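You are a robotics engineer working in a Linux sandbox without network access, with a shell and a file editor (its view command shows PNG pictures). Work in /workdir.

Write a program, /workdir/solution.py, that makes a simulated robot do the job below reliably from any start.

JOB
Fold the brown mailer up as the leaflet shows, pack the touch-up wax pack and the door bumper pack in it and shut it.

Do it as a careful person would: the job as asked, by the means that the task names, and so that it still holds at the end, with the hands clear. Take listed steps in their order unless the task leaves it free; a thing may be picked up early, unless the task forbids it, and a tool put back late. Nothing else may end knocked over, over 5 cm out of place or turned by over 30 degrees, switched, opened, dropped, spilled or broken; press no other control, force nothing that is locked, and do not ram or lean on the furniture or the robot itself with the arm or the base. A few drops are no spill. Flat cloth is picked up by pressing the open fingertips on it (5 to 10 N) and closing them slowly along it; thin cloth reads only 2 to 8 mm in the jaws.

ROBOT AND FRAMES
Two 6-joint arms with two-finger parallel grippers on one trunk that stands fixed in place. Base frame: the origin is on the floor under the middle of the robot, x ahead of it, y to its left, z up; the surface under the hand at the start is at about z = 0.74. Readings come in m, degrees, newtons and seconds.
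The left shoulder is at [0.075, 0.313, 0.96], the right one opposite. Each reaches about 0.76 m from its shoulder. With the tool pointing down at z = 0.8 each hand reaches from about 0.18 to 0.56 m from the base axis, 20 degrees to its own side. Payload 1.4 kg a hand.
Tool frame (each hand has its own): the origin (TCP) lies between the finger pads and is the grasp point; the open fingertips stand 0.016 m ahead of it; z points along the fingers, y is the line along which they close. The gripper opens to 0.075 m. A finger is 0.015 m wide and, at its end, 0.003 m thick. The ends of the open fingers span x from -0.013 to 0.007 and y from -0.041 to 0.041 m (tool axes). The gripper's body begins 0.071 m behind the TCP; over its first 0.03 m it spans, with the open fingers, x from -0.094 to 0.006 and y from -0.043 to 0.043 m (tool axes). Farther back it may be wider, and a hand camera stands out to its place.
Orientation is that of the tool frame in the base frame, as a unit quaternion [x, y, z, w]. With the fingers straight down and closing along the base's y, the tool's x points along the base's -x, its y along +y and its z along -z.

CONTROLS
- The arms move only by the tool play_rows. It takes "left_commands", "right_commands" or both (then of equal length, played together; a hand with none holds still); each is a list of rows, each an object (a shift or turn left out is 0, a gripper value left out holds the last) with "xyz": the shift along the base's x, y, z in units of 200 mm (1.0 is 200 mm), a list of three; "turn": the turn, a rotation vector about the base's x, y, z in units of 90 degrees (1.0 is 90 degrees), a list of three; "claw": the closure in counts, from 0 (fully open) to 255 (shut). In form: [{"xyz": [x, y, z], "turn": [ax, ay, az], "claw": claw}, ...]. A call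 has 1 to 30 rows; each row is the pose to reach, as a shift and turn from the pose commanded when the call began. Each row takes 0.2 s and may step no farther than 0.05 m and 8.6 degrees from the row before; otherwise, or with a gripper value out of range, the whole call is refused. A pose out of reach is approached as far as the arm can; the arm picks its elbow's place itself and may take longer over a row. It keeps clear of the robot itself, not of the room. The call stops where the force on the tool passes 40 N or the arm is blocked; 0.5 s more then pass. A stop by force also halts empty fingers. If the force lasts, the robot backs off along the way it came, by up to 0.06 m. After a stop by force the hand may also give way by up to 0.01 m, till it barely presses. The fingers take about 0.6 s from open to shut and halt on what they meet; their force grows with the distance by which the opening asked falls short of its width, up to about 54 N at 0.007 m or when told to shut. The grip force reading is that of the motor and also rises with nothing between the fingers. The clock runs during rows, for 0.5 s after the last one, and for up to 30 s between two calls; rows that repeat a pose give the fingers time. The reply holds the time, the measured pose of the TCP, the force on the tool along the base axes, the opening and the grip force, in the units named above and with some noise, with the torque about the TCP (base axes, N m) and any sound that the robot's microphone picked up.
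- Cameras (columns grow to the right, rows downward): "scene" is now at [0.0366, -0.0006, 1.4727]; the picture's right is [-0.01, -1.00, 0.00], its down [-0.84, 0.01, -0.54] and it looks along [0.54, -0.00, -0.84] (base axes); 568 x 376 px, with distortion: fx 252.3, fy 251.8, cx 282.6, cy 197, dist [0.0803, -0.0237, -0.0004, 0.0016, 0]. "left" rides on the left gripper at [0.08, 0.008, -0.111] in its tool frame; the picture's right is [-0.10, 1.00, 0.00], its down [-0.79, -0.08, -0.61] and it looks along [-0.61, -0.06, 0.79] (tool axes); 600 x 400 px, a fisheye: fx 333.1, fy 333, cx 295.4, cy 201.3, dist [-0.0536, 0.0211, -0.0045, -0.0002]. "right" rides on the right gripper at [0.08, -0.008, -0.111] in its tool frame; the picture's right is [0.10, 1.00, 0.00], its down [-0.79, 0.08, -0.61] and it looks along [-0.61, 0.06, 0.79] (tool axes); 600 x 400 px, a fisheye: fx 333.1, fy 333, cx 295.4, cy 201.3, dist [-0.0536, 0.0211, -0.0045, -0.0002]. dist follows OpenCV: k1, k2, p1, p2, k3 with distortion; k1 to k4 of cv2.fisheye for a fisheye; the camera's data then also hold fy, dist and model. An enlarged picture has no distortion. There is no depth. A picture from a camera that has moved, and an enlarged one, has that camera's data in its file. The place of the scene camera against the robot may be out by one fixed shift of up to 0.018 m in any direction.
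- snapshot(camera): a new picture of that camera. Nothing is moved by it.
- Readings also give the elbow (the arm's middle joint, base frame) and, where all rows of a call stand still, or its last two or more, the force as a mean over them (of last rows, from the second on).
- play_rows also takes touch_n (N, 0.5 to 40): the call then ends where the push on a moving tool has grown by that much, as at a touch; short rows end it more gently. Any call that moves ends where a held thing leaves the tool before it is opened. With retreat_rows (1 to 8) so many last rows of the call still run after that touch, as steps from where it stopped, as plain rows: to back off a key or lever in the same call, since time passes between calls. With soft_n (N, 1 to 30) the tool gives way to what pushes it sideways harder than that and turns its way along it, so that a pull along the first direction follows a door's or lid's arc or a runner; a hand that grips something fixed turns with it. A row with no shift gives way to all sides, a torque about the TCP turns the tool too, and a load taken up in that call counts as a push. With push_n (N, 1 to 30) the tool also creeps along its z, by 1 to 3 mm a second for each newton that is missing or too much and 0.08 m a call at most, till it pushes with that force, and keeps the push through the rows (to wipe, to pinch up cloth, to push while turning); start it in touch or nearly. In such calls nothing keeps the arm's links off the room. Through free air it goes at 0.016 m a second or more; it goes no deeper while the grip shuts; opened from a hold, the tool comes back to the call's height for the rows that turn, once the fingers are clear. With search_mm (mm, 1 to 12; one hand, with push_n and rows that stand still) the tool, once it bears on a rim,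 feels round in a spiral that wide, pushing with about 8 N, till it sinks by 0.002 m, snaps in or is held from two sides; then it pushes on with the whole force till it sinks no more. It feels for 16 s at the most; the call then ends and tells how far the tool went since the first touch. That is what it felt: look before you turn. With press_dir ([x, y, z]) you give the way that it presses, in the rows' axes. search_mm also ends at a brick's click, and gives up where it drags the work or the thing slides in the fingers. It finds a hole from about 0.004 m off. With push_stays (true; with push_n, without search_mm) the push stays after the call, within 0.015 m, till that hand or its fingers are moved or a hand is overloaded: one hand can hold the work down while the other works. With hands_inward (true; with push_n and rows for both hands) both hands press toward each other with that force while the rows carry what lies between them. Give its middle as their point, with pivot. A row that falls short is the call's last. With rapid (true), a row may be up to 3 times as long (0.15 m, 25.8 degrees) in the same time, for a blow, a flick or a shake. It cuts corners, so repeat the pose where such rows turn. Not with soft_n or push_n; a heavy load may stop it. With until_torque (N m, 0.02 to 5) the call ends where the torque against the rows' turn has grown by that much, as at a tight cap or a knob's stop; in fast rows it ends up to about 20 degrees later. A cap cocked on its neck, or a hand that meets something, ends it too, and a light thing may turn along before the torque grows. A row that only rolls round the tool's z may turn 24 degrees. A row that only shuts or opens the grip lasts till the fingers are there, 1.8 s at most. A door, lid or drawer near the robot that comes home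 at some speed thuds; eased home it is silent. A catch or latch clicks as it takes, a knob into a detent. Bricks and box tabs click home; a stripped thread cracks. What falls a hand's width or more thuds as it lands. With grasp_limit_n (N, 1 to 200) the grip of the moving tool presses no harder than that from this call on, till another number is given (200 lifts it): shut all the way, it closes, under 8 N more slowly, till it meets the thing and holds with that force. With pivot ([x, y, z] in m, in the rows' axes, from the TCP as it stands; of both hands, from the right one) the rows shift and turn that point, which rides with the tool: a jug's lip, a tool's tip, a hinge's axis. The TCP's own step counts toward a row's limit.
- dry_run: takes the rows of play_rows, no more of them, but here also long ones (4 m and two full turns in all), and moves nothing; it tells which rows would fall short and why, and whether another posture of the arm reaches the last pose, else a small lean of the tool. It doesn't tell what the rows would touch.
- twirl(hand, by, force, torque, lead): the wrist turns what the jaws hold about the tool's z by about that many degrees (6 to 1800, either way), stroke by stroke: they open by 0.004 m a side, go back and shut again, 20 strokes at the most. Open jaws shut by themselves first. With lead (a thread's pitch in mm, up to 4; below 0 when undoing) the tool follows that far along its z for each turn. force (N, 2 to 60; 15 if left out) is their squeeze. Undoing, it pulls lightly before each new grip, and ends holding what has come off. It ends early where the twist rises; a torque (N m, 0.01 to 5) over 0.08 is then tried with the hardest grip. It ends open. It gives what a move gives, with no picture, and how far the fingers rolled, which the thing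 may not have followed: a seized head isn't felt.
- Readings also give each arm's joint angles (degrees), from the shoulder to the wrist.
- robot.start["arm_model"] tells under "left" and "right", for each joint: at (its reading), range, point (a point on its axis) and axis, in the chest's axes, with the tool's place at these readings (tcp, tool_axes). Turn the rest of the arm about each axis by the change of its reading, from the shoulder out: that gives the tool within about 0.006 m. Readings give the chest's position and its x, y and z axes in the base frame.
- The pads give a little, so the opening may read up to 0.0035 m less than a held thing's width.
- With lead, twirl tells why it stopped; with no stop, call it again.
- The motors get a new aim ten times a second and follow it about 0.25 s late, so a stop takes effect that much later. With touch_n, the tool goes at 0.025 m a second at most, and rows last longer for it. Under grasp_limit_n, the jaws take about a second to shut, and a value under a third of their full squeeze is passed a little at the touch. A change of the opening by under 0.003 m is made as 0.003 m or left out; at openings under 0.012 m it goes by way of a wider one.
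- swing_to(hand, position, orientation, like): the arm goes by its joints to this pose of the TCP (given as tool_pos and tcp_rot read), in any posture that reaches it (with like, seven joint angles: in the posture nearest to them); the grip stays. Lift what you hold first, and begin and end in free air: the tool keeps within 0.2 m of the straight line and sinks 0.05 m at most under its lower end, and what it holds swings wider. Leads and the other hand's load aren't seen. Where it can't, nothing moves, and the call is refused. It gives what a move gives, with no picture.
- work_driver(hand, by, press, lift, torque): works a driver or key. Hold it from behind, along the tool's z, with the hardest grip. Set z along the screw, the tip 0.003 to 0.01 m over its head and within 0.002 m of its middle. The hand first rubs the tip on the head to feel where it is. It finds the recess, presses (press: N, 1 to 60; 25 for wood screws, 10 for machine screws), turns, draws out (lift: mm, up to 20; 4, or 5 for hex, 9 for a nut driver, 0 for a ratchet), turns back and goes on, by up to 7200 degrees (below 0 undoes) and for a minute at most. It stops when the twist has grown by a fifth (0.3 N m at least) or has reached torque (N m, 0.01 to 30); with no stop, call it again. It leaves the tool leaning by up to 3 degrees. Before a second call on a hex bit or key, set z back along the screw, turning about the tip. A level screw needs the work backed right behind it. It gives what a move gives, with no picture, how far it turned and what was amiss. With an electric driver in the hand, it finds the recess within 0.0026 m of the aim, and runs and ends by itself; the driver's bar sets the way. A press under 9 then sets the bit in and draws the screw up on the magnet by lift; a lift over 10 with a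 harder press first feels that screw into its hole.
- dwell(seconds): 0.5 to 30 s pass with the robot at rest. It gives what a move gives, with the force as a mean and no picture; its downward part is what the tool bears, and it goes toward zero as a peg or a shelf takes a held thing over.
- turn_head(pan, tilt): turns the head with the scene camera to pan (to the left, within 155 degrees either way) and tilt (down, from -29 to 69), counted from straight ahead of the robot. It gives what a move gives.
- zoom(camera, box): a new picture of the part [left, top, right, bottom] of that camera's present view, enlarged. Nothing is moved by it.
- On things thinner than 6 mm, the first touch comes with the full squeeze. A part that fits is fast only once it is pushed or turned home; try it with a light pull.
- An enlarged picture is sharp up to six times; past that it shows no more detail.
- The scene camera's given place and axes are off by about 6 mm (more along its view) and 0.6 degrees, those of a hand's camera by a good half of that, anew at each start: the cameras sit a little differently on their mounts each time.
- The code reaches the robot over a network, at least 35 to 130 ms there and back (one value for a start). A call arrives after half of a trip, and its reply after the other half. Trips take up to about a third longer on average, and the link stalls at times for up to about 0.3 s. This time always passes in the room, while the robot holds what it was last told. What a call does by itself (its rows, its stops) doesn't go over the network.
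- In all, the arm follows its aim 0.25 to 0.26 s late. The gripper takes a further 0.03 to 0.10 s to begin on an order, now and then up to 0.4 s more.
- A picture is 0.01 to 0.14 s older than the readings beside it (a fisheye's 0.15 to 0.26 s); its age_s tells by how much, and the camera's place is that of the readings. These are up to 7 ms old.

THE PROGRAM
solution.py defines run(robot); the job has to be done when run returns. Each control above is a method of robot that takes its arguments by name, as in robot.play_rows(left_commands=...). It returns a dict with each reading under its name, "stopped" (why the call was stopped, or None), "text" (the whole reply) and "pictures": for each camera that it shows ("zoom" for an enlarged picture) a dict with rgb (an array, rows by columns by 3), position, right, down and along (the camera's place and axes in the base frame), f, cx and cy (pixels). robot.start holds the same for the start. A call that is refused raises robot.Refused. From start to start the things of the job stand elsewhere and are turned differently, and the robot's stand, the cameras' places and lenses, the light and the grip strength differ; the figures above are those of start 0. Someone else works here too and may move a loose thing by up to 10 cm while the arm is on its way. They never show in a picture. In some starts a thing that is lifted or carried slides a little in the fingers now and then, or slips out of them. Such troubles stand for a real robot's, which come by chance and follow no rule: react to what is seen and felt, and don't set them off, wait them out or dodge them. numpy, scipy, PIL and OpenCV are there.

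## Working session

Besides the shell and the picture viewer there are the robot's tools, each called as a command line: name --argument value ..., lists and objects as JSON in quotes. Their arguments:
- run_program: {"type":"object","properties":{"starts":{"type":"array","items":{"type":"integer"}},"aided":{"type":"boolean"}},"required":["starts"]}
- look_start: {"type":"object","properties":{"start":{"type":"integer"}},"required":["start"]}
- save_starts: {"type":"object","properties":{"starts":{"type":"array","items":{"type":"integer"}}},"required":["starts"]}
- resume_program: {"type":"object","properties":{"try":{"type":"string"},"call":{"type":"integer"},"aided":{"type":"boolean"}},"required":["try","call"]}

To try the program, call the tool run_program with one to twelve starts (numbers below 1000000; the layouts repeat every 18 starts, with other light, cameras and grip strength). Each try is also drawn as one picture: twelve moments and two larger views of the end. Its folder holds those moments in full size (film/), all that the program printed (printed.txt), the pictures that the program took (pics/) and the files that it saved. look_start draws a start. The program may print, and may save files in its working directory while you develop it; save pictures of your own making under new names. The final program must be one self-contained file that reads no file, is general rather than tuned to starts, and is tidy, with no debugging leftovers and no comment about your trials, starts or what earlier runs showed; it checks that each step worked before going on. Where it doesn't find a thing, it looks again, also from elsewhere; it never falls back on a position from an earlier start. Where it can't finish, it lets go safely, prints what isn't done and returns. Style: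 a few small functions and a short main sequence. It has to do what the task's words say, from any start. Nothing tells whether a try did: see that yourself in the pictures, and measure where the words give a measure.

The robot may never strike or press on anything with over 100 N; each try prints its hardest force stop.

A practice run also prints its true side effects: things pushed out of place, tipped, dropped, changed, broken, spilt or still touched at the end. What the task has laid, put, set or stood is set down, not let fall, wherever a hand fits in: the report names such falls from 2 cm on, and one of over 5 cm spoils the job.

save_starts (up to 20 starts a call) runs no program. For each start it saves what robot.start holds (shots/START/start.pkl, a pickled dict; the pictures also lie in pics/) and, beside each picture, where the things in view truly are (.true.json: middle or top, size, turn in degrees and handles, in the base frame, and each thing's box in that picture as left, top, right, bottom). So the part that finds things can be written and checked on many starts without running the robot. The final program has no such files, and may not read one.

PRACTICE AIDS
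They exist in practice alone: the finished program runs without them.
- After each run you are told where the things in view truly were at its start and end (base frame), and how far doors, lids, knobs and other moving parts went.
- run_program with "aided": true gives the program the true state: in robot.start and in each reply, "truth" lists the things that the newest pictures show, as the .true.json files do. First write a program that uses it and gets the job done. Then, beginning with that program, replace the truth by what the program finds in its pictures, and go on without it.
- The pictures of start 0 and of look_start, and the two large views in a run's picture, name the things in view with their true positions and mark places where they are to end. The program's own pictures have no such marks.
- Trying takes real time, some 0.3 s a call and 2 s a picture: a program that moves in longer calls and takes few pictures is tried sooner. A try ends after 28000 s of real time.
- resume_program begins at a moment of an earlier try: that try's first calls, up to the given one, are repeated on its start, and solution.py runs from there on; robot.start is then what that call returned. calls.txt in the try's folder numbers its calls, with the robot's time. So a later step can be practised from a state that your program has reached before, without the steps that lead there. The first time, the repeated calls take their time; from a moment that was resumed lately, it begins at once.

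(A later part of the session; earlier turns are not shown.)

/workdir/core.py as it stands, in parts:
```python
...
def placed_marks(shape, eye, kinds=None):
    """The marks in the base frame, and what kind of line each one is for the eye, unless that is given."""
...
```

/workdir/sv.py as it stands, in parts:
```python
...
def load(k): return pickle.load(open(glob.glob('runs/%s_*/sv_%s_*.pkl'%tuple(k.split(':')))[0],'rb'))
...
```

```bash
cd /workdir; python3 - <<'E'
import json,glob,numpy as np
from core import *
for s in range(18):
    T={t['name']:t for t in json.load(open(glob.glob('shots/%d/pics/*scene.true.json'%s)[0]))} if isinstance(json.load(open(glob.glob('shots/%d/pics/*scene.true.json'%s)[0])),list) else None
    if T is None: T={t['name']:t for t in [v for v in json.load(open(glob.glob('shots/%d/pics/*scene.true.json'%s)[0])).values() if isinstance(v,list)][0]}
    m=T['brown mailer']; sh=dict(x=m['centre'][0]*1e3,y=m['centre'][1]*1e3,yaw=(m['yaw']+270)%360-180)
    P=placed_marks(sh,np.array([0,0,1500.])).points
    print(s,np.round(list(sh.values())),'x %.0f..%.0f y %.0f..%.0f'%(P[:,0].min(),P[:,0].max(),P[:,1].min(),P[:,1].max()),[(n[:4],np.round(np.array(t['centre'][:2])*1e3).astype(int).tolist(),t.get('yaw')) for n,t in T.items() if 'pack' in n or 'leaf' in n])
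E
```

```text
0 [442.  86. -43.] x 257..693 y -155..279 [('touc', [494, 355], 70.0), ('door', [508, -324], -72.0)]
1 [370.  27. -50.] x 171..603 y -231..205 [('touc', [478, 242], 40.0), ('door', [482, -433], 128.0)]
2 [396. 117.   4.] x 272..684 y -109..343 [('touc', [554, 341], -168.0), ('door', [527, -211], 29.0)]
3 [ 319. -107.    3.] x 196..606 y -333..119 [('touc', [411, 267], -139.0), ('door', [466, -354], -143.0)]
4 [346.  18.   5.] x 220..634 y -209..245 [('touc', [447, 283], -163.0), ('door', [393, -366], 134.0)]
5 [371. 110.  20.] x 223..658 y -115..335 [('touc', [443, 440], -108.0), ('door', [470, -278], -66.0)]
6 [307. -71. -24.] x 154..591 y -293..151 [('touc', [434, 258], -87.0), ('door', [446, -473], -2.0)]
7 [441.  50.  -8.] x 311..730 y -178..278 [('touc', [524, 394], 113.0), ('door', [547, -296], -129.0)]
8 [ 453. -100.  -30.] x 294..729 y -315..115 [('touc', [571, 252], -66.0), ('door', [568, -398], -104.0)]
9 [270.  34. -22.] x 120..556 y -189..257 [('touc', [375, 379], -15.0), ('door', [352, -286], 44.0)]
10 [417.  57.  27.] x 261..697 y -162..276 [('touc', [502, 408], -34.0), ('door', [560, -247], -110.0)]
11 [404. -57.  36.] x 236..670 y -263..167 [('touc', [473, 249], 162.0), ('door', [513, -408], 157.0)]
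12 [381.  55.  -6.] x 254..670 y -172..282 [('touc', [463, 400], 107.0), ('door', [495, -310], -171.0)]
13 [360. -82.  10.] x 226..650 y -310..146 [('touc', [491, 249], 37.0), ('door', [507, -299], 75.0)]
14 [293. 115. -16.] x 151..583 y -112..342 [('touc', [396, 398], -94.0), ('door', [469, -270], -34.0)]
15 [ 444. -122.   -3.] x 321..731 y -348..104 [('touc', [457, 304], -124.0), ('door', [457, -430], 15.0)]
16 [430.  34. -36.] x 262..696 y -190..240 [('touc', [526, 365], 117.0), ('door', [553, -285], -56.0)]
17 [351. -31. -32.] x 190..624 y -249..181 [('touc', [446, 342], -149.0), ('door', [493, -341], -170.0)]
```

```bash
cd /workdir; ls; cat mk.sh; wc -l src/*.py; cat src/a_model.py src/b_sight.py
```

```text
__pycache__
chk.py
core.py
d1.py
d2.py
d3.py
d4.py
e.py
fake.py
fitj.py
forces.py
l.sh
lib.py
log.txt
mk.sh
old
pics
runs
shots
solution.py
src
start0
sv.py
t.py
t1.py
t10.py
t2.py
t3.py
t4.py
t5.py
t6.py
t7.py
t8.py
t9.py
t_p.py
t_q.py
t_r.py
t_s.py
tmp
tools.py
v.py
vis.py
x.py
xc.py
#!/bin/bash
# ./mk.sh [checkpoint file]
cd /workdir; cat src/[a-h]_*.py > core.py
{ cat core.py src/dev.py xc.py x.py; if [ -n "$1" ]; then echo "CHECKPOINT='$(base64 -w0 $1)'"; else echo "CHECKPOINT=None"; fi; } > solution.py
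python3 -m py_compile solution.py
  158 src/a_model.py
  153 src/b_sight.py
  184 src/c_arm.py
  213 src/d_calib.py
   66 src/dev.py
  160 src/e_steps.py
  167 src/f_fold.py
  117 src/g_pack.py
   91 src/h_shut.py
 1309 total
"""Folds a flat mailer into a box, packs it and shuts it.

Lengths are in mm, angles in degrees and forces in N. The mailer's own frame has its origin on the table under
the middle of the box floor, u toward the lid, v to the left and h upward.
"""
import re
from collections import namedtuple

import cv2
import numpy as np
from scipy.ndimage import gaussian_filter1d, maximum_filter1d
from scipy.spatial.transform import Rotation

TABLE = 740.0
CARD = 2.8
SIDES = {"left": 1, "right": -1}
UP = np.array([0, 0, 1.0])


class Trouble(Exception):
    """A step could not be done."""


def unit(vectors):
    vectors = np.asarray(vectors, float)
    return vectors / (np.linalg.norm(vectors, axis=-1, keepdims=True) + 1e-12)


def spin(*vector):
    """The rotation matrix of a rotation vector."""
    return cv2.Rodrigues(np.radians(np.array(vector, float)))[0]


def turn_between(before, after):
    return Rotation.from_matrix(after @ before.T).as_rotvec(degrees=True)


def sin(angle):
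    return np.sin(np.radians(angle))


def cos(angle):
    return np.cos(np.radians(angle))


# ---------------------------------------------------------------- the mailer's shape

Panel = namedtuple("Panel", "parent hinge outward outline")
Marks = namedtuple("Marks", "points halves normals kinds")
EDGE, CREASE, SLOT, FLUTES, FOLD, HIDDEN = range(6)


def blank_panels():
    """The panels of the flat blank, each creased onto its parent."""
    def strip(near, far, half):
        return [(near, -half), (far, -half), (far, half), (near, half)]

    def panel(parent, hinge, outward, outline):
        return Panel(parent, np.array([*hinge, 0.0]), np.array([*outward, 0.0]), np.array(outline, float))

    tuck = [(228.6, 77.3), (263.2, 77.3), (274.2, 74.4), (282.3, 66.3), (285.2, 55.3)]
    ear = np.array([(59.7, 90.2), (59.7, 138.3), (63.7, 142.3), (101.3, 142.3), (115.8, 117.8), (117.3, 90.2)])
    wing = [(122, 82.3), (123.3, 90.8), (129, 102.6), (144.9, 119.5), (167.5, 135.7), (203.5, 135.7), (222, 82.3)]
    panels = {
        "floor": panel(None, (0, 0), (1, 0), strip(-56.6, 56.6, 93.2)),
        "front wall": panel("floor", (-56.6, 0), (-1, 0), strip(-119, -56.6, 90.2)),
        "back wall": panel("floor", (56.6, 0), (1, 0), strip(56.6, 119.3, 90.2)),
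        "lid": panel("back wall", (119.3, 0), (1, 0), strip(119.3, 228.6, 82.3)),
        "tuck flap": panel("lid", (228.6, 0), (1, 0), tuck + [(u, -v) for u, v in tuck[::-1]]),
    }
    for side, sign in SIDES.items():
        for name, parent, outline in (
                ("front ear", "front wall", ear * (-1, 1)),
                ("back ear", "back wall", ear),
                ("lid wing", "lid", wing),
                ("outer wall", "floor", [(-57.8, 93.2), (-57.8, 156.4), (57.8, 156.4), (57.8, 93.2)]),
                ("wall top", f"{side} outer wall", [(-53.8, 156.4), (-53.5, 163.2), (53.5, 163.2), (53.8, 156.4)]),
                ("inner wall", f"{side} wall top", [(-53.5, 163.2), (-50.8, 223.8), (50.8, 223.8), (53.5, 163.2)])):
            outline = np.array(outline) * (1, sign)
            panels[f"{side} {name}"] = panel(parent, (0, outline[0, 1]), (0, sign), outline)
    return panels


PANELS = blank_panels()


def crease_at(name, point):
    """The panel whose crease runs through this point of a panel's outline, if any."""
    for other, (parent, hinge, outward, outline) in PANELS.items():
        if parent and name in (other, parent) and abs((point - hinge[:2]) @ outward[:2]) < 0.1:
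            ends = outline[abs((outline - hinge[:2]) @ outward[:2]) < 0.1] @ outward[[1, 0]]
            if ends.min() <= point @ outward[[1, 0]] <= ends.max():
                return other
    return None


def blank_marks():
    """Short straight pieces of the cut edges, creases and slots, and the panel that each lies on."""
    lines = [("floor", np.array((18, 86.7)) * (u, v), np.array((41, 86.7)) * (u, v), SLOT)
             for u in (1, -1) for v in (1, -1)]
    for name, panel in PANELS.items():
        lines += [(name, a, b, EDGE) for a, b in zip(panel.outline, np.roll(panel.outline, -1, 0))]
    rows = []
    for name, a, b, kind in lines:
        length = np.linalg.norm(b - a)
        count = int(np.ceil(length / 20))
        normal = unit(b - a)[::-1] * (1, -1)
        normal *= np.sign(normal @ (a - PANELS[name].outline.mean(0)))
        for point in a + np.outer(np.arange(count) + 0.5, b - a) / count:
            crease = crease_at(name, point)
            tab = abs(point[1]) > 223 and 12 < abs(point[0]) < 38
            notch = point[0] < -118 and abs(point[1]) < 14
            if crease in (None, name) and not tab and not notch and length > 4:
                rows.append(([*PANELS].index(name), [*point, 0], [*(b - a) / count / 2, 0], [*normal, 0], CREASE if crease else kind))
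    owners, *columns = map(np.array, zip(*rows))
    return owners, Marks(*columns)


OWNERS, MARKS = blank_marks()


def panel_frames(shape):
    """Axes and origin of each panel for a shape: the mailer's x, y and yaw and the angles of its creases."""
    frames = {"floor": (spin(0, 0, shape["yaw"]), np.array([shape["x"], shape["y"], TABLE + CARD / 2]))}
    for name, (parent, hinge, outward, _) in PANELS.items():
        if parent:
            axes, origin = frames[parent]
            folded = axes @ spin(*np.array([outward[1], -outward[0], 0]) * shape.get(name, 0))
            frames[name] = folded, origin + (axes - folded) @ hinge
    return frames


def hidden_points(frames, points, eye):
    """Which of the points lie behind a panel, seen from the eye."""
    hidden = np.zeros(len(points), bool)
    for name, (axes, origin) in frames.items():
        local, seer, corners = (points - origin) @ axes, (eye - origin) @ axes, PANELS[name].outline
        crossing = local + (seer - local) * local[:, 2:] / (local[:, 2:] - seer[2])
        sides, rays = np.roll(corners, -1, 0) - corners, crossing[:, None, :2] - corners
        turns = sides[:, 0] * rays[..., 1] - sides[:, 1] * rays[..., 0]
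        hidden |= (local[:, 2] * np.sign(seer[2]) < -CARD) & ((turns > 0).all(1) | (turns < 0).all(1))
    return hidden


def placed_marks(shape, eye, kinds=None):
    """The marks in the base frame, and what kind of line each one is for the eye, unless that is given."""
    frames = panel_frames(shape)
    axes, origins = (np.array(column)[OWNERS] for column in zip(*frames.values()))
    points, halves, normals = (np.einsum("nij,nj->ni", axes, column) for column in MARKS[:3])
    points, faces = points + origins, axes[:, :, 2]
    if kinds is None:
        inside = {name: (eye - origin) @ turn[:, 2] > 0 for name, (turn, origin) in frames.items()}
        folds = np.array([CREASE if shape.get(name, 0) < 25 or inside[name] and inside[panel.parent] else FOLD
                          for name, panel in PANELS.items()])
        head_on = (MARKS.kinds == EDGE) & ((unit(eye - points) * normals).sum(1) > 0.65)
        kinds = np.select([hidden_points(frames, points, eye), MARKS.kinds == CREASE, head_on], [HIDDEN, folds[OWNERS], FLUTES], MARKS.kinds)
    facing = np.select([kinds == FLUTES, kinds == FOLD], [0, -1], np.sign(((eye - points) * faces).sum(1)))
    return Marks(points + (faces * facing[:, None] + 0.7 * normals * (kinds == FOLD)[:, None]) * CARD / 2, halves, normals, kinds)


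# ---------------------------------------------------------------- pictures

Camera = namedtuple("Camera", "origin axes")
WORTH = np.array([0.6, 1, 3, 1.5, 0.6, 0])


def shifted(camera, change, pivot):
    """The camera shifted by change[:3] and turned by change[3:] about the pivot."""
    turn = spin(*change[3:])
    return Camera(pivot + turn @ (camera.origin - pivot) + change[:3], turn @ camera.axes)


class View:
    """A picture with its lens and the camera's place."""

    def __init__(self, picture):
        self.picture = picture
        self.camera = Camera(np.array(picture["position"]) * 1e3,
                             np.array([picture["right"], picture["down"], picture["along"]]).T)
        self.colours = cv2.GaussianBlur(np.log(picture["rgb"].astype(np.float32) + 8), (0, 0), 0.7)
        self.masks = np.zeros_like(self.colours[..., :2])

    def project(self, points, camera=None):
        camera, lens = camera or self.camera, self.picture
        x, y, z = np.moveaxis((points - camera.origin) @ camera.axes, -1, 0)
        k = lens.get("dist", np.zeros(5))
        if lens.get("model") == "fisheye":
            radius = np.hypot(x, y) + 1e-9
            angle = np.minimum(np.arctan2(radius, z), 1.4)
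            gain = angle * np.polyval([k[3], k[2], k[1], k[0], 1], angle ** 2) / radius
            x, y = x * gain, y * gain
        else:
            x, y = x / z, y / z
            square = x * x + y * y
            gain = np.polyval([k[4], k[1], k[0], 1], square) + 2 * (k[2] * y + k[3] * x)
            x, y = x * gain + k[3] * square, y * gain + k[2] * square
        return np.stack([lens["f"] * x + lens["cx"], lens.get("fy", lens["f"]) * y + lens["cy"]], -1)

    def sample(self, pixels, image=None):
        image = self.colours if image is None else image
        grid = pixels.reshape(-1, pixels.shape[-2], 2).astype(np.float32)
        values = cv2.remap(image, grid, None, cv2.INTER_LINEAR, borderMode=cv2.BORDER_REPLICATE)
        return values.reshape(pixels.shape[:-1] + image.shape[2:])

    def shows(self, pixels, margin=3):
        return ((pixels > margin) & (pixels < np.array(self.colours.shape[1::-1]) - 1 - margin)).all(-1)

    def mask_strangers(self, card_pixels):
        """Marks what is not brown: near something dark and grey (an arm), and grey at all."""
        soft = cv2.blur(self.colours, (3, 3))
        warmth, light = soft[..., 0] - soft[..., 2], soft[..., 1]
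        card_warmth, card_light = self.sample(card_pixels[None], np.dstack([warmth, light]))[0].T
        brown = np.percentile(card_warmth, 70)
        grey = cv2.morphologyEx(np.uint8(warmth < 0.45 * brown), cv2.MORPH_OPEN, np.ones((9, 9)))
        dark = cv2.dilate(grey & (light < np.median(card_light[card_warmth >= brown])), np.ones((7, 7)))
        self.masks = np.dstack([dark, grey]).astype(np.float32)


def cross_sections(view, marks, camera, reach):
    """For each mark: its pixel, its normal there, px per mm along that, and a strip of pixels across it."""
    points, halves, normals, _ = marks
    middle, start, end, beside = view.project(np.array([points, points - halves, points + halves, points + normals]), camera)
    along = 0.42 * (end - start)
    across = unit(along)[:, ::-1] * (1, -1)
    scale = (across * (beside - middle)).sum(1)
    across *= np.where(scale < 0, -1, 1)[:, None]
    strips = (middle[:, None, None] + along[:, None, None] * np.linspace(-1, 1, 10)[:, None, None]
              + across[:, None, None] * np.arange(-reach, reach + 1)[:, None])
    return middle, across, abs(scale), strips


def card_evidence(view, marks, camera, reach):
    """How clearly each mark of the card shows at each offset across it, and how clearly it could."""
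    middle, across, scale, strips = cross_sections(view, marks, camera, reach + 10)
    samples, kinds = view.sample(strips), marks.kinds
    colours, (dark, grey) = samples.mean(1), np.moveaxis(view.sample(strips, view.masks).mean(1), -1, 0)
    slope = gaussian_filter1d(colours, 0.8, axis=1, order=1)
    strength = np.hypot(slope.mean(-1), 1.5 * (slope[..., 0] - slope[..., 2])) / 0.04 * np.roll(grey < 0.3, 4, 1)
    ripple = gaussian_filter1d(np.diff(samples[..., 0], axis=1).std(1), 1, axis=1) / 0.12
    strength[kinds == FOLD] /= 1 + 4 * ripple[kinds == FOLD] ** 2
    light, apart = colours[kinds == FLUTES].mean(-1), round(1 + view.picture["f"] / 280)
    groove = np.minimum(np.roll(light, apart, 1), np.roll(light, -apart, 1)) - light
    strength[kinds == FLUTES] = np.maximum(groove, 0) / 0.35 + 0.7 * ripple[kinds == FLUTES]
    width = np.clip(np.where(kinds == SLOT, 2.4, 1.7) * scale, 1, 5)
    for size in 1, 1.4, 2, 2.8, 4, 5.6:
        lines = np.isin(kinds, (CREASE, SLOT)) & (abs(np.log(width / size)) <= 0.18)
        valley = gaussian_filter1d(colours[lines].mean(-1), size, axis=1, order=2, truncate=5) * size ** 2
        strength[lines] = np.maximum(valley, 0) / np.where(kinds == SLOT, 0.3, 0.025)[lines, None] * (grey[lines] < 0.9)
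    length = np.linalg.norm(strips[:, 0, 0] - strips[:, -1, 0], axis=1)
    weight = np.minimum(1, length / 12) * np.clip(scale / 0.4, kinds >= FLUTES, 1) * WORTH[kinds]
    weight = weight[:, None] * view.shows(strips).all(1) * (dark < 0.05)
    return middle, across, (strength ** 2 / (1 + strength ** 2) * weight)[:, 10:-10], weight[:, reach + 10]


def finger_evidence(view, marks, camera, reach):
    """How clearly the picture brightens outward across each mark of a finger's outline."""
    middle, across, _, strips = cross_sections(view, marks, camera, reach)
    slope = gaussian_filter1d(np.exp(view.sample(strips)[..., 0]).mean(1), 0.8, axis=1, order=1).clip(0) / 10
    return middle, across, slope / np.sqrt(1 + slope ** 2), np.ones(len(slope))


def nearest_peaks(evidence, tolerance):
    """The offset and weight of each row's best peak, favouring those within the tolerance of the middle."""
    reach = evidence.shape[1] // 2
    before, here, after = evidence[:, :-2], evidence[:, 1:-1], evidence[:, 2:]
    offsets = np.arange(1 - reach, reach)
    weights = here * (here >= before) * (here > after) * np.exp(-0.5 * (offsets / tolerance) ** 2)
    exact = offsets + np.clip((after - before) / (2 * (2 * here - before - after) + 1e-6), -0.5, 0.5)
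    best = np.arange(len(here)), weights.argmax(1)
    return exact[best], weights[best]


def sensitivity(view, model, values, middle, across):
    """How far each mark moves across itself for a unit of each of the model's values."""
    moved = [model(values + step) for step in np.eye(len(values)) * 0.01]
    return np.array([((view.project(marks.points, camera) - middle) * across).sum(1) for marks, camera in moved]).T / 0.01


def search(view, model, values, spread, reach, evidence_of=card_evidence):
    """Roughly the values, within the spread, with which model(values) = (marks, camera) meets the picture."""
    middle, across, evidence, _ = evidence_of(view, *model(values), reach)
    near = view.shows(middle, -40)
    slopes = sensitivity(view, model, values, middle, across)[near]
    evidence = (evidence - cv2.blur(evidence, (31, 1)))[near]
    random = np.random.default_rng(0)
    guesses = random.normal(size=(15000, len(values))) * spread
    for blur in 6, 5, 4, 3, 2.5, 2:
        offsets = np.clip(np.rint(guesses @ slopes.T).astype(int) + reach, 0, 2 * reach)
        scores = gaussian_filter1d(evidence, blur, axis=1)[np.arange(len(evidence)), offsets].sum(1)
        scores -= 0.15 * ((guesses / spread) ** 2).sum(1)
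        best = guesses[np.argsort(-scores)[:100]]
        guesses = np.vstack([best, np.repeat(best, 30, 0) + random.normal(size=(3000, len(values))) * spread * blur / 20])
    return values + best[0]


Fit = namedtuple("Fit", "values information support")


def refine(view, model, values, spread, evidence_of=card_evidence, tolerances=(5, 4, 3, 2, 2, 2), expected=None):
    """The exact values near the given ones, and how well each mark then shows."""
    prior, start = np.diag(1 / np.asarray(spread, float) ** 2), values if expected is None else expected
    for tolerance in tolerances:
        middle, across, evidence, _ = evidence_of(view, *model(values), int(2.5 * tolerance) + 1)
        offsets, weights = nearest_peaks(evidence, tolerance)
        slopes, step = sensitivity(view, model, values, middle, across), np.zeros(len(values))
        for _ in range(4):
            trust = weights / ((tolerance / 2) ** 2 + (offsets - slopes @ step) ** 2)
            information = slopes.T @ (slopes * trust[:, None]) + prior
            step = np.linalg.solve(information, slopes.T @ (trust * offsets) - prior @ (values - start))
        values = values + step
    return Fit(values, information, weights * np.exp(-offsets ** 2 / 2))
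```

```bash
cd /workdir; cat src/c_arm.py src/d_calib.py
```

```text
# ---------------------------------------------------------------- arms

Goal = namedtuple("Goal", "tip axes force jaws", defaults=(np.zeros(3), None))
JOINTS = [0, 1, 3, 4, 5, 6]
TIP = 16.0
OPEN = 75.0
DOWN = spin(0, 180, 0)
STIFFNESS = np.radians([80, 80, 80, 10, 10, 10])
FRICTION = np.array([0.27, 0.65, 0.53, 0.42, 0.42, 0.38])
FLEX = np.array([0.12, 0.12, 0.15, 0.3, 0.5, 0.5])


class Arm:
    """An arm's joints: what they read, how far that is off, and what to command so that the fingertips arrive."""

    def __init__(self, side, start):
        model, chest = start["arm_model"][side], np.array(start["chest axes"]).T
        self.side, self.sign = side, SIDES[side]
        self.home, self.limits = np.array(model["at"])[JOINTS], np.array(model["range"])[JOINTS]
        self.pivots = (np.array(model["point"])[JOINTS] @ chest.T + start["chest position"]) * 1e3
        self.shafts = unit(np.array(model["axis"])[JOINTS] @ chest.T)
        self.axes = Rotation.from_matrix(chest @ np.array(model["tool_axes"]).T).as_matrix()
        self.tip = (chest @ model["tcp"] + start["chest position"]) * 1e3 + TIP * self.axes[:, 2]
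        self.offsets, self.friction, self.joints = np.zeros(6), FRICTION, self.home
        self.read(start)
        self.restart()

    def read(self, reply):
        self.read_axes = Rotation.from_quat(reply[f"{self.side}_tcp_rot"]).as_matrix()
        self.read_tip = np.array(reply[f"{self.side}_tool_pos"]) * 1e3 + TIP * self.read_axes[:, 2]
        self.joints = self.solve(self.read_tip, self.read_axes, np.array(reply[f"{self.side}_joint angles"])[JOINTS])
        self.width, self.squeeze = reply[f"{self.side}_grip_width"] * 1e3, reply[f"{self.side}_gripper_force"]

    def restart(self):
        """Takes the place where the arm stands as the one that it was sent to."""
        self.command, self.aim, self.drift = Goal(self.read_tip, self.read_axes), self.joints, np.zeros(6)
        self.goal = Goal(*self.true_pose())

    def chain(self, joints):
        """Fingertip, tool axes, and each joint's pivot and shaft."""
        turn, shift, pivots, shafts = np.eye(3), np.zeros(3), [], []
        for pivot, shaft, angle in zip(self.pivots, self.shafts, joints - self.home):
            pivots.append(turn @ pivot + shift)
            shafts.append(turn @ shaft)
            turn = turn @ spin(*shaft * angle)
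            shift = pivots[-1] - turn @ pivot
        return turn @ self.tip + shift, turn @ self.axes, np.array(pivots), np.array(shafts)

    def solve(self, tip, axes, joints):
        for _ in range(60):
            at, turned, pivots, shafts = self.chain(joints)
            miss = np.r_[tip - at, 4 * turn_between(turned, axes)]
            if np.linalg.norm(miss) < 0.02:
                break
            slopes = np.vstack([np.radians(np.cross(shafts, at - pivots)).T, 4 * shafts.T])
            step = np.linalg.solve(slopes.T @ slopes + 0.01 * np.eye(6), slopes.T @ miss)
            joints = joints + step * min(1, 15 / abs(step).max())
            joints[2] = max(joints[2], 28)
        return joints

    def reaches(self, tip, axes):
        """Whether the arm gets there with a bent elbow and no joint at its stop."""
        joints = self.solve(tip, axes, self.home)
        inside = (joints > self.limits[:, 0] + 8) & (joints < self.limits[:, 1] - 8)
        return inside.all() and joints[2] > 48 and np.linalg.norm(self.chain(joints)[0] - tip) < 1

    def torques(self, joints, force):
        """The joint torques (N m) that carry the arm's weight, and those that push the fingertip with a force."""
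        tip, axes, pivots, shafts = self.chain(joints)
        centres = [pivots[0], *(pivots[1:4] + pivots[2:5]) / 2, pivots[5], tip + axes @ (-30, 0, -116)]
        weights = np.array([0, 9.8, 9.8, 3.9, 3.9, 7.8])
        moments = [weights[k:] @ (centres[k:] - pivots[k]) for k in range(6)]
        return ((shafts * np.cross(moments, (0, 0, 1))).sum(1) / 1e3,
                (shafts * np.cross(tip - pivots, force)).sum(1) / 1e3)

    def bend(self, joints):
        """By how much the true joint angles exceed those that are read."""
        return self.offsets - FLEX * self.torques(joints, np.zeros(3))[0]

    def true_pose(self, joints=None):
        joints = self.joints if joints is None else joints
        return self.chain(joints + self.bend(joints))[:2]

    def lead(self, goal):
        """The pose to command for a goal: ahead of it by the joints' friction and by the give under the force."""
        bend = self.bend(self.aim)
        aim = self.solve(goal.tip, goal.axes, self.aim + bend) - bend
        self.drift = np.clip(self.drift + (aim - self.aim) / 0.1, -1, 1)
        self.aim, self.goal = aim, goal
        ahead = aim + self.drift * self.friction + self.torques(aim, goal.force)[1] / STIFFNESS
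        return Goal(*self.chain(ahead)[:2], jaws=goal.jaws)

    def rows(self, commands):
        """The rows of one call that leads through the commanded poses."""
        (tip, axes, *_), self.command = self.command, commands[-1]
        rows = []
        for command in commands:
            shift = command.tip - tip - TIP * (command.axes - axes)[:, 2]
            rows.append({"xyz": (shift / 200).tolist(), "turn": (turn_between(axes, command.axes) / 90).tolist()})
            if command.jaws is not None:
                rows[-1]["claw"] = int(round(255 * (1 - command.jaws / OPEN)))
        return rows


def between(start, end, count):
    """Evenly spaced goals after start, up to end."""
    turn = turn_between(start.axes, end.axes)
    opening = end.jaws if start.jaws is None else start.jaws
    return [Goal(start.tip + part * (end.tip - start.tip), spin(*part * turn) @ start.axes,
                 start.force + part * (end.force - start.force),
                 None if end.jaws is None else opening + part * (end.jaws - opening))
            for part in np.arange(1, count + 1) / count]


def in_step(routes, pace, swing):
    """Goals along the arms' routes, as many for each, at most pace (mm) and swing (degrees) apart."""
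    def rows_needed(start, end):
        way = np.linalg.norm(end.tip - start.tip) + 2 * np.linalg.norm(end.force - start.force)
        return int(np.ceil(max(1, way / pace, np.linalg.norm(turn_between(start.axes, end.axes)) / swing)))
    paths = {arm: [] for arm in routes}
    for leg in range(1, max(map(len, routes.values()))):
        ends = {arm: (route[min(leg, len(route)) - 1], route[min(leg, len(route) - 1)]) for arm, route in routes.items()}
        count = max(rows_needed(*pair) for pair in ends.values())
        for arm, pair in ends.items():
            paths[arm] += between(*pair, count)
    return paths


class Rig:
    """The robot, its two arms and what is known of the mailer."""

    def __init__(self, robot):
        self.robot = robot
        self.arms = self.left, self.right = Arm("left", robot.start), Arm("right", robot.start)
        self.shape, self.clicks = {}, 0

    def call(self, name, **arguments):
        reply = getattr(self.robot, name)(**arguments)
        self.clicks += reply["text"].count("click")
        for arm in self.arms:
            if f"{arm.side}_tool_pos" in reply:
                arm.read(reply)
        return reply

    def move(self, routes, pace=30, **options):
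        """Leads each arm through its goals; arms move together, goal by goal."""
        paths = in_step({arm: [arm.goal, *route] for arm, route in routes.items()}, pace, min(5.5, pace / 2))
        paths = {arm: [*map(arm.lead, path)] for arm, path in paths.items()}
        while any(paths.values()):
            paths = in_step({arm: [arm.command, *path] for arm, path in paths.items()}, 45, 8)
            reply = self.call("play_rows", **{f"{arm.side}_commands": arm.rows(path[:30]) for arm, path in paths.items()}, **options)
            stop = re.search(r"row (\d+).*left the tool", reply["stopped"] or "")
            if stop:
                for arm in routes:
                    arm.command = Goal(arm.read_tip, arm.read_axes)
            elif reply["stopped"] or "out of reach" in reply["text"]:
                for arm in routes:
                    arm.restart()
                raise Trouble(f"a move was cut short ({reply['stopped'] or 'out of reach'})")
            paths = {arm: path[int(stop[1]) - 1 if stop else 30:] for arm, path in paths.items()}

    def goal(self, tip, axes, force=(0, 0, 0), jaws=0):
        """A goal given in the mailer's frame."""
        yaw = spin(0, 0, self.shape["yaw"])
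        return Goal(yaw @ tip + (self.shape["x"], self.shape["y"], TABLE), yaw @ axes, yaw @ force, jaws)

    def other(self, arm):
        return self.right if arm is self.left else self.left

    def place_of(self, arm):
        """Where an arm's fingertips are in the mailer's frame."""
        tip = arm.true_pose()[0]
        return (tip - (self.shape["x"], self.shape["y"], TABLE)) @ spin(0, 0, self.shape["yaw"])


def posture(arm, lean=0, pitch=0, turn=0, roll=0):
    """Tool axes: the wrist pitched toward the robot, leaned out to its own side and then swung to the front.

    The gripper's bulky side faces away from the robot; a roll of 90 turns it toward the other arm.
    """
    return (spin(0, 0, arm.sign * turn) @ spin(-arm.sign * lean, 0, 0) @ spin(0, -pitch, 0) @ DOWN
            @ spin(0, 0, arm.sign * roll))


# ---------------------------------------------------------------- finding the mailer, and the hands against it

TABLE_CORNER, TABLE_CELL = np.array([60.0, -640.0]), 2.0
FINGER = np.array([(6.5, 23.5, -52), (6.5, 12, -25), (6.5, 5.7, -8), (6.5, 3.8, 6), (6, 2.3, 15), (6, -0.25, 15),
                   (-5.3, -0.25, 15), (-12.4, -0.25, 8), (-26, -0.25, -11), (-38, -0.25, -31)])


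def scene_view(rig, points, margin=25):
    """An enlarged picture around the points, with the scene camera's known error taken out."""
    pixels = rig.overview.project(np.array(points, float))
    middle, size = (pixels.max(0) + pixels.min(0)) / 2, np.ptp(pixels, axis=0) + margin
    whole = np.array(rig.overview.colours.shape[1::-1])
    size = whole * min(1, max(size / whole))
    corner = np.clip(middle - size / 2, 0, whole - size)
    view = View(rig.call("zoom", camera="scene", box=[*map(int, corner), *map(int, corner + size)])["pictures"]["zoom"])
    view.camera = rig.overview.camera
    return view


def top_view(view, height=0):
    """The picture laid out on a level over the table: rows along x, columns along y."""
    cells = np.moveaxis(np.mgrid[:380, :640], 0, -1) * TABLE_CELL + TABLE_CORNER
    pixels = view.project(np.dstack([cells, np.full(cells.shape[:2], TABLE + height)]))
    return view.sample(pixels), view.shows(pixels)


def band_pass(image):
    return cv2.GaussianBlur(image, (0, 0), 1.2) - cv2.GaussianBlur(image, (0, 0), 5)


def blank_guesses(view):
    """Shapes at which a drawing of the blank, darker than the table and creased, matches the picture."""
    colours, shown = top_view(view)
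    warmth = cv2.blur(colours[..., 0] - colours[..., 2], (3, 3))
    brown = cv2.erode(np.uint8(shown & (warmth > 0.55 * np.median(warmth[shown]))), np.ones((9, 9)))
    image = cv2.copyMakeBorder(np.tanh(band_pass(colours.mean(-1)) / 0.02) * brown, *[160] * 4, cv2.BORDER_CONSTANT)
    guesses = []
    for yaw in range(-180, 180, 3):
        drawing = np.zeros((321, 321), np.float32)
        for panel in PANELS.values():
            corners = np.int32(16 * (160 + panel.outline @ spin(0, 0, yaw)[1::-1, :2].T / TABLE_CELL))
            cv2.fillPoly(drawing, [corners], -1, shift=4)
            cv2.polylines(drawing, [corners], True, -2, shift=4)
        _, score, _, cell = cv2.minMaxLoc(cv2.matchTemplate(image, band_pass(drawing), cv2.TM_CCORR))
        guesses.append((score, *TABLE_CORNER + TABLE_CELL * np.array(cell[::-1]), yaw))
    return [dict(x=x, y=y, yaw=yaw) for _, x, y, yaw in sorted(guesses, reverse=True)]


def shape_model(view, shape, names):
    kinds = placed_marks(shape, view.camera.origin).kinds

    def model(values):
        return placed_marks({**shape, **dict(zip(names, values))}, view.camera.origin, kinds), view.camera
    return model, np.array([shape.get(name, 0) for name in names], float)


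def agreement(view, shape):
    """How much better than by chance the lines of a shape show in the picture, and how well they could."""
    middle, across, evidence, weight = card_evidence(view, placed_marks(shape, view.camera.origin), view.camera, 12)
    gaps = (middle[:, None] - middle) * 700 / view.picture["f"]
    crowd = (abs(np.einsum("ijk,ik->ij", gaps, across)) < 2.5) & (np.linalg.norm(gaps, axis=2) < 9) & (abs(across @ across.T) > 0.9)
    share = weight / (crowd @ weight + 1e-6)
    return share @ (nearest_peaks(evidence, 2.5)[1] - 0.5 * evidence.mean(1) - 0.3 * weight), share @ weight


def locked(shape, side):
    return shape[f"{side} inner wall"] > 95


def loose_creases(shape):
    """The creases that may have given a little, and by how much."""
    loose = {name: 2.5 for name in PANELS if 8 < shape[name] and not any(side in name and locked(shape, side) for side in SIDES)}
    loose.update({f"{side} lid wing": 2.5 for side in SIDES if 8 < shape[f"{side} lid wing"] < 80})
    loose.update({name: 0.7 for name in ("front wall", "back wall") if all(locked(shape, side) for side in SIDES)})
    return {**loose, "lid": 1.5} if shape["back wall"] > 8 else loose


def nearest_shape(view, shape, slip, worked=()):
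    """The shape fitted to the picture, for a mailer that may have slipped so far and had these creases worked."""
    spreads = {"x": slip, "y": slip, "yaw": slip / 3, **loose_creases(shape), **dict.fromkeys(worked, 5)}
    names, spread = [*spreads], np.array([*spreads.values()])
    model, expected = shape_model(view, shape, names)
    rough = search(view, model, expected, spread, int(np.clip(3.5 * slip * view.picture["f"] / 700, 30, 110)))
    model, _ = shape_model(view, {**shape, **dict(zip(names, rough))}, names)
    return {**shape, **dict(zip(names, refine(view, model, rough, spread, tolerances=(4, 3, 2, 2), expected=expected).values))}


def fit_shape(view, guesses, slip, worked=()):
    """The best shape near any of the guesses, with each worked crease tried through its whole swing."""
    def best_of(likeliest, *others):
        return max(likeliest, *others, likeliest, key=lambda shape: agreement(view, shape)[0] + 0.5 * (shape is likeliest))
    best = best_of(*(nearest_shape(view, guess, slip, worked) for guess in guesses))
    for name in worked:
        angles = np.arange(-2, 93 if name == "lid" else 112, 2)
        scores = gaussian_filter1d([agreement(view, {**best, name: angle})[0] for angle in angles], 0.7)
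        peaks = angles[(scores == maximum_filter1d(scores, 9)) & (scores >= scores.max() - 2) & (abs(angles - best[name]) > 4)]
        best = best_of(best, *(nearest_shape(view, {**best, name: angle}, 2, worked) for angle in peaks[:4]))
    return best


def finger_marks():
    """The outline of the open fingers as the hand's camera sees it, in tool axes from the fingertips."""
    rows = []
    for sign in 1, -1:
        outline = (FINGER + (0, OPEN / 2, -TIP)) * (1, sign, 1)
        for a, b in zip(outline, outline[1:]):
            rows += [(a + part * (b - a), (b - a) / 7, sign * unit(np.cross(a - (80, 0, -127), b - a)), EDGE)
                     for part in (0.2, 0.5, 0.8)]
    return Marks(*map(np.array, zip(*rows)))


def find_mount(arm, views):
    """Where a hand's camera truly sits, in tool axes from the fingertips, by the fingers in its pictures."""
    mean = View({**views[-1].picture, "rgb": np.mean([view.picture["rgb"] for view in views], 0)})
    told = Camera((mean.camera.origin - arm.read_tip) @ arm.read_axes, arm.read_axes.T @ mean.camera.axes)
    marks, spread = finger_marks(), np.repeat([3.5, 0.35], 3)

    def model(change):
        return marks, shifted(told, change, told.origin)
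    rough = search(mean, model, np.zeros(6), spread, 40, finger_evidence)
    return model(refine(mean, model, rough, spread, finger_evidence, (3, 2, 2, 1.5)).values)[1]


def sighting(rig, arm, joints, view, mount, wide):
    """What a hand's picture tells: its pose error, how sure that is, and how the unknowns would explain it."""
    tip, axes, pivots, shafts = arm.chain(joints + arm.bend(joints))
    camera = Camera(tip + axes @ mount.origin, axes @ mount.axes)
    marks = placed_marks(rig.shape, camera.origin, MARKS.kinds)
    pixels = view.project(marks.points, camera)
    view.mask_strangers(pixels[view.shows(pixels)])

    def model(change):
        return marks, shifted(camera, change, tip)
    change = np.zeros(6)
    for spread, reach in [((9, 3.2), 80), ((3, 1.2), 30)] if wide else []:
        change = search(view, model, change, np.repeat(spread, 3), reach)
    fit = refine(view, model, change, np.repeat([8, 4], 3), tolerances=(4, 3, 2, 2))
    sureness = np.linalg.inv(2 * np.linalg.inv(fit.information) + np.diag(np.repeat([0.4, 0.08], 3) ** 2))
    slopes, first = np.zeros((6, 21)), 3 + 9 * rig.arms.index(arm)
    slopes[:2, :2] = -np.eye(2)
    slopes[:, 2] = [*np.radians([tip[1] - rig.shape["y"], rig.shape["x"] - tip[0]]), 0, 0, 0, -1]
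    slopes[:, first:first + 6] = np.hstack([np.radians(np.cross(shafts, tip - pivots)), shafts]).T
    slopes[3:, first + 6:first + 9] = axes
    return fit.values, sureness, slopes


def fit_hands(rig, shots, mounts):
    """Fits the mailer's place, the joints' offsets and the cameras' tilts to the pictures; the share that agree."""
    prior = np.diag(1 / np.array([12, 12, 1] + 2 * [1, 2.5, 2.5, 2.5, 2, 2, 0.3, 0.3, 0.3]) ** 2)
    total = np.zeros(21)
    for wide in True, False, False:
        errors, sureness, slopes = map(np.array, zip(*(sighting(rig, *shot, mounts[shot[0]], wide) for shot in shots)))
        trust = np.ones(len(shots))
        for scale in 400, 200, 100, 50, 30, 30, 30:
            weighted = np.einsum("n,nij,nik->njk", trust, slopes, sureness)
            step = np.linalg.solve(prior + (weighted @ slopes).sum(0), np.einsum("njk,nk", weighted, errors) - prior @ total)
            misses = errors - slopes @ step
            trust = 1 / (1 + (np.einsum("ni,nij,nj->n", misses, sureness, misses) / scale) ** 2)
        total += step
        rig.shape.update({name: rig.shape[name] + change for name, change in zip(("x", "y", "yaw"), step)})
        for arm, change in zip(rig.arms, step[3:].reshape(2, 9)):
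            arm.offsets = arm.offsets + change[:6]
            mounts[arm] = shifted(mounts[arm], np.r_[0, 0, 0, change[6:]], np.zeros(3))
    return trust


def park(rig, *arms):
    rig.move({arm: [Goal(np.array([270, arm.sign * 420, 950.0]), DOWN)] for arm in arms or rig.arms})


def take_shots(rig, arm):
    """Pictures of the blank from the postures in which the hand will work."""
    shots = []
    for x, y, height, lean, pitch, turn in ((380, 150, 110, 10, 0, 0), (430, 170, 80, 45, 0, 0), (340, 200, 90, 40, 0, 20),
                                            (340, 90, 80, 20, 0, 30), (330, 20, 100, 0, 10, 30), (410, 0, 80, 25, 0, 0),
                                            (440, 80, 120, 45, 15, 10), (370, 110, 75, 0, 20, -10),
                                            (400, 130, 90, 0, 40, -90), (310, 50, 80, -15, 25, -90)):
        tip = np.array([x, arm.sign * y, TABLE + height])
        rig.move({arm: [Goal(tip, posture(arm, lean, pitch, turn), jaws=OPEN)]})
        shots.append((arm, arm.joints, View(rig.call("snapshot", camera=arm.side)["pictures"][arm.side])))
    return shots, find_mount(arm, [view for _, _, view in shots])


def find_blank(rig):
    rig.overview = View(rig.call("snapshot", camera="scene")["pictures"]["scene"])
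    guesses = blank_guesses(scene_view(rig, [(x, y, TABLE) for x in (150, 740) for y in (-330, 330)], 0))
    view = scene_view(rig, placed_marks(guesses[0], rig.overview.camera.origin).points)
    rig.shape, support = fit_pose(view, guesses[0])
    return view, support


def calibrate(rig):
    park(rig)
    rig.call("turn_head", pan=0, tilt=62)
    view, support = find_blank(rig)
    shots, mounts = [], {}
    for arm in rig.arms:
        more, mounts[arm] = take_shots(rig, arm)
        shots += more
        park(rig, arm)
    trust = fit_hands(rig, shots, mounts)
    marks, pivot = placed_marks(rig.shape, view.camera.origin), np.array([rig.shape["x"], rig.shape["y"], TABLE])

    def model(change):
        return marks, shifted(view.camera, change, pivot)
    spread = np.repeat([15, 0.8], 3)
    fit = refine(view, model, search(view, model, np.zeros(6), spread, 60), spread)
    rig.overview.camera = model(fit.values)[1]
    for arm in rig.arms:
        arm.goal, arm.mount = Goal(*arm.true_pose(arm.aim)), mounts[arm]
    return support, trust, fit, shots, mounts
```

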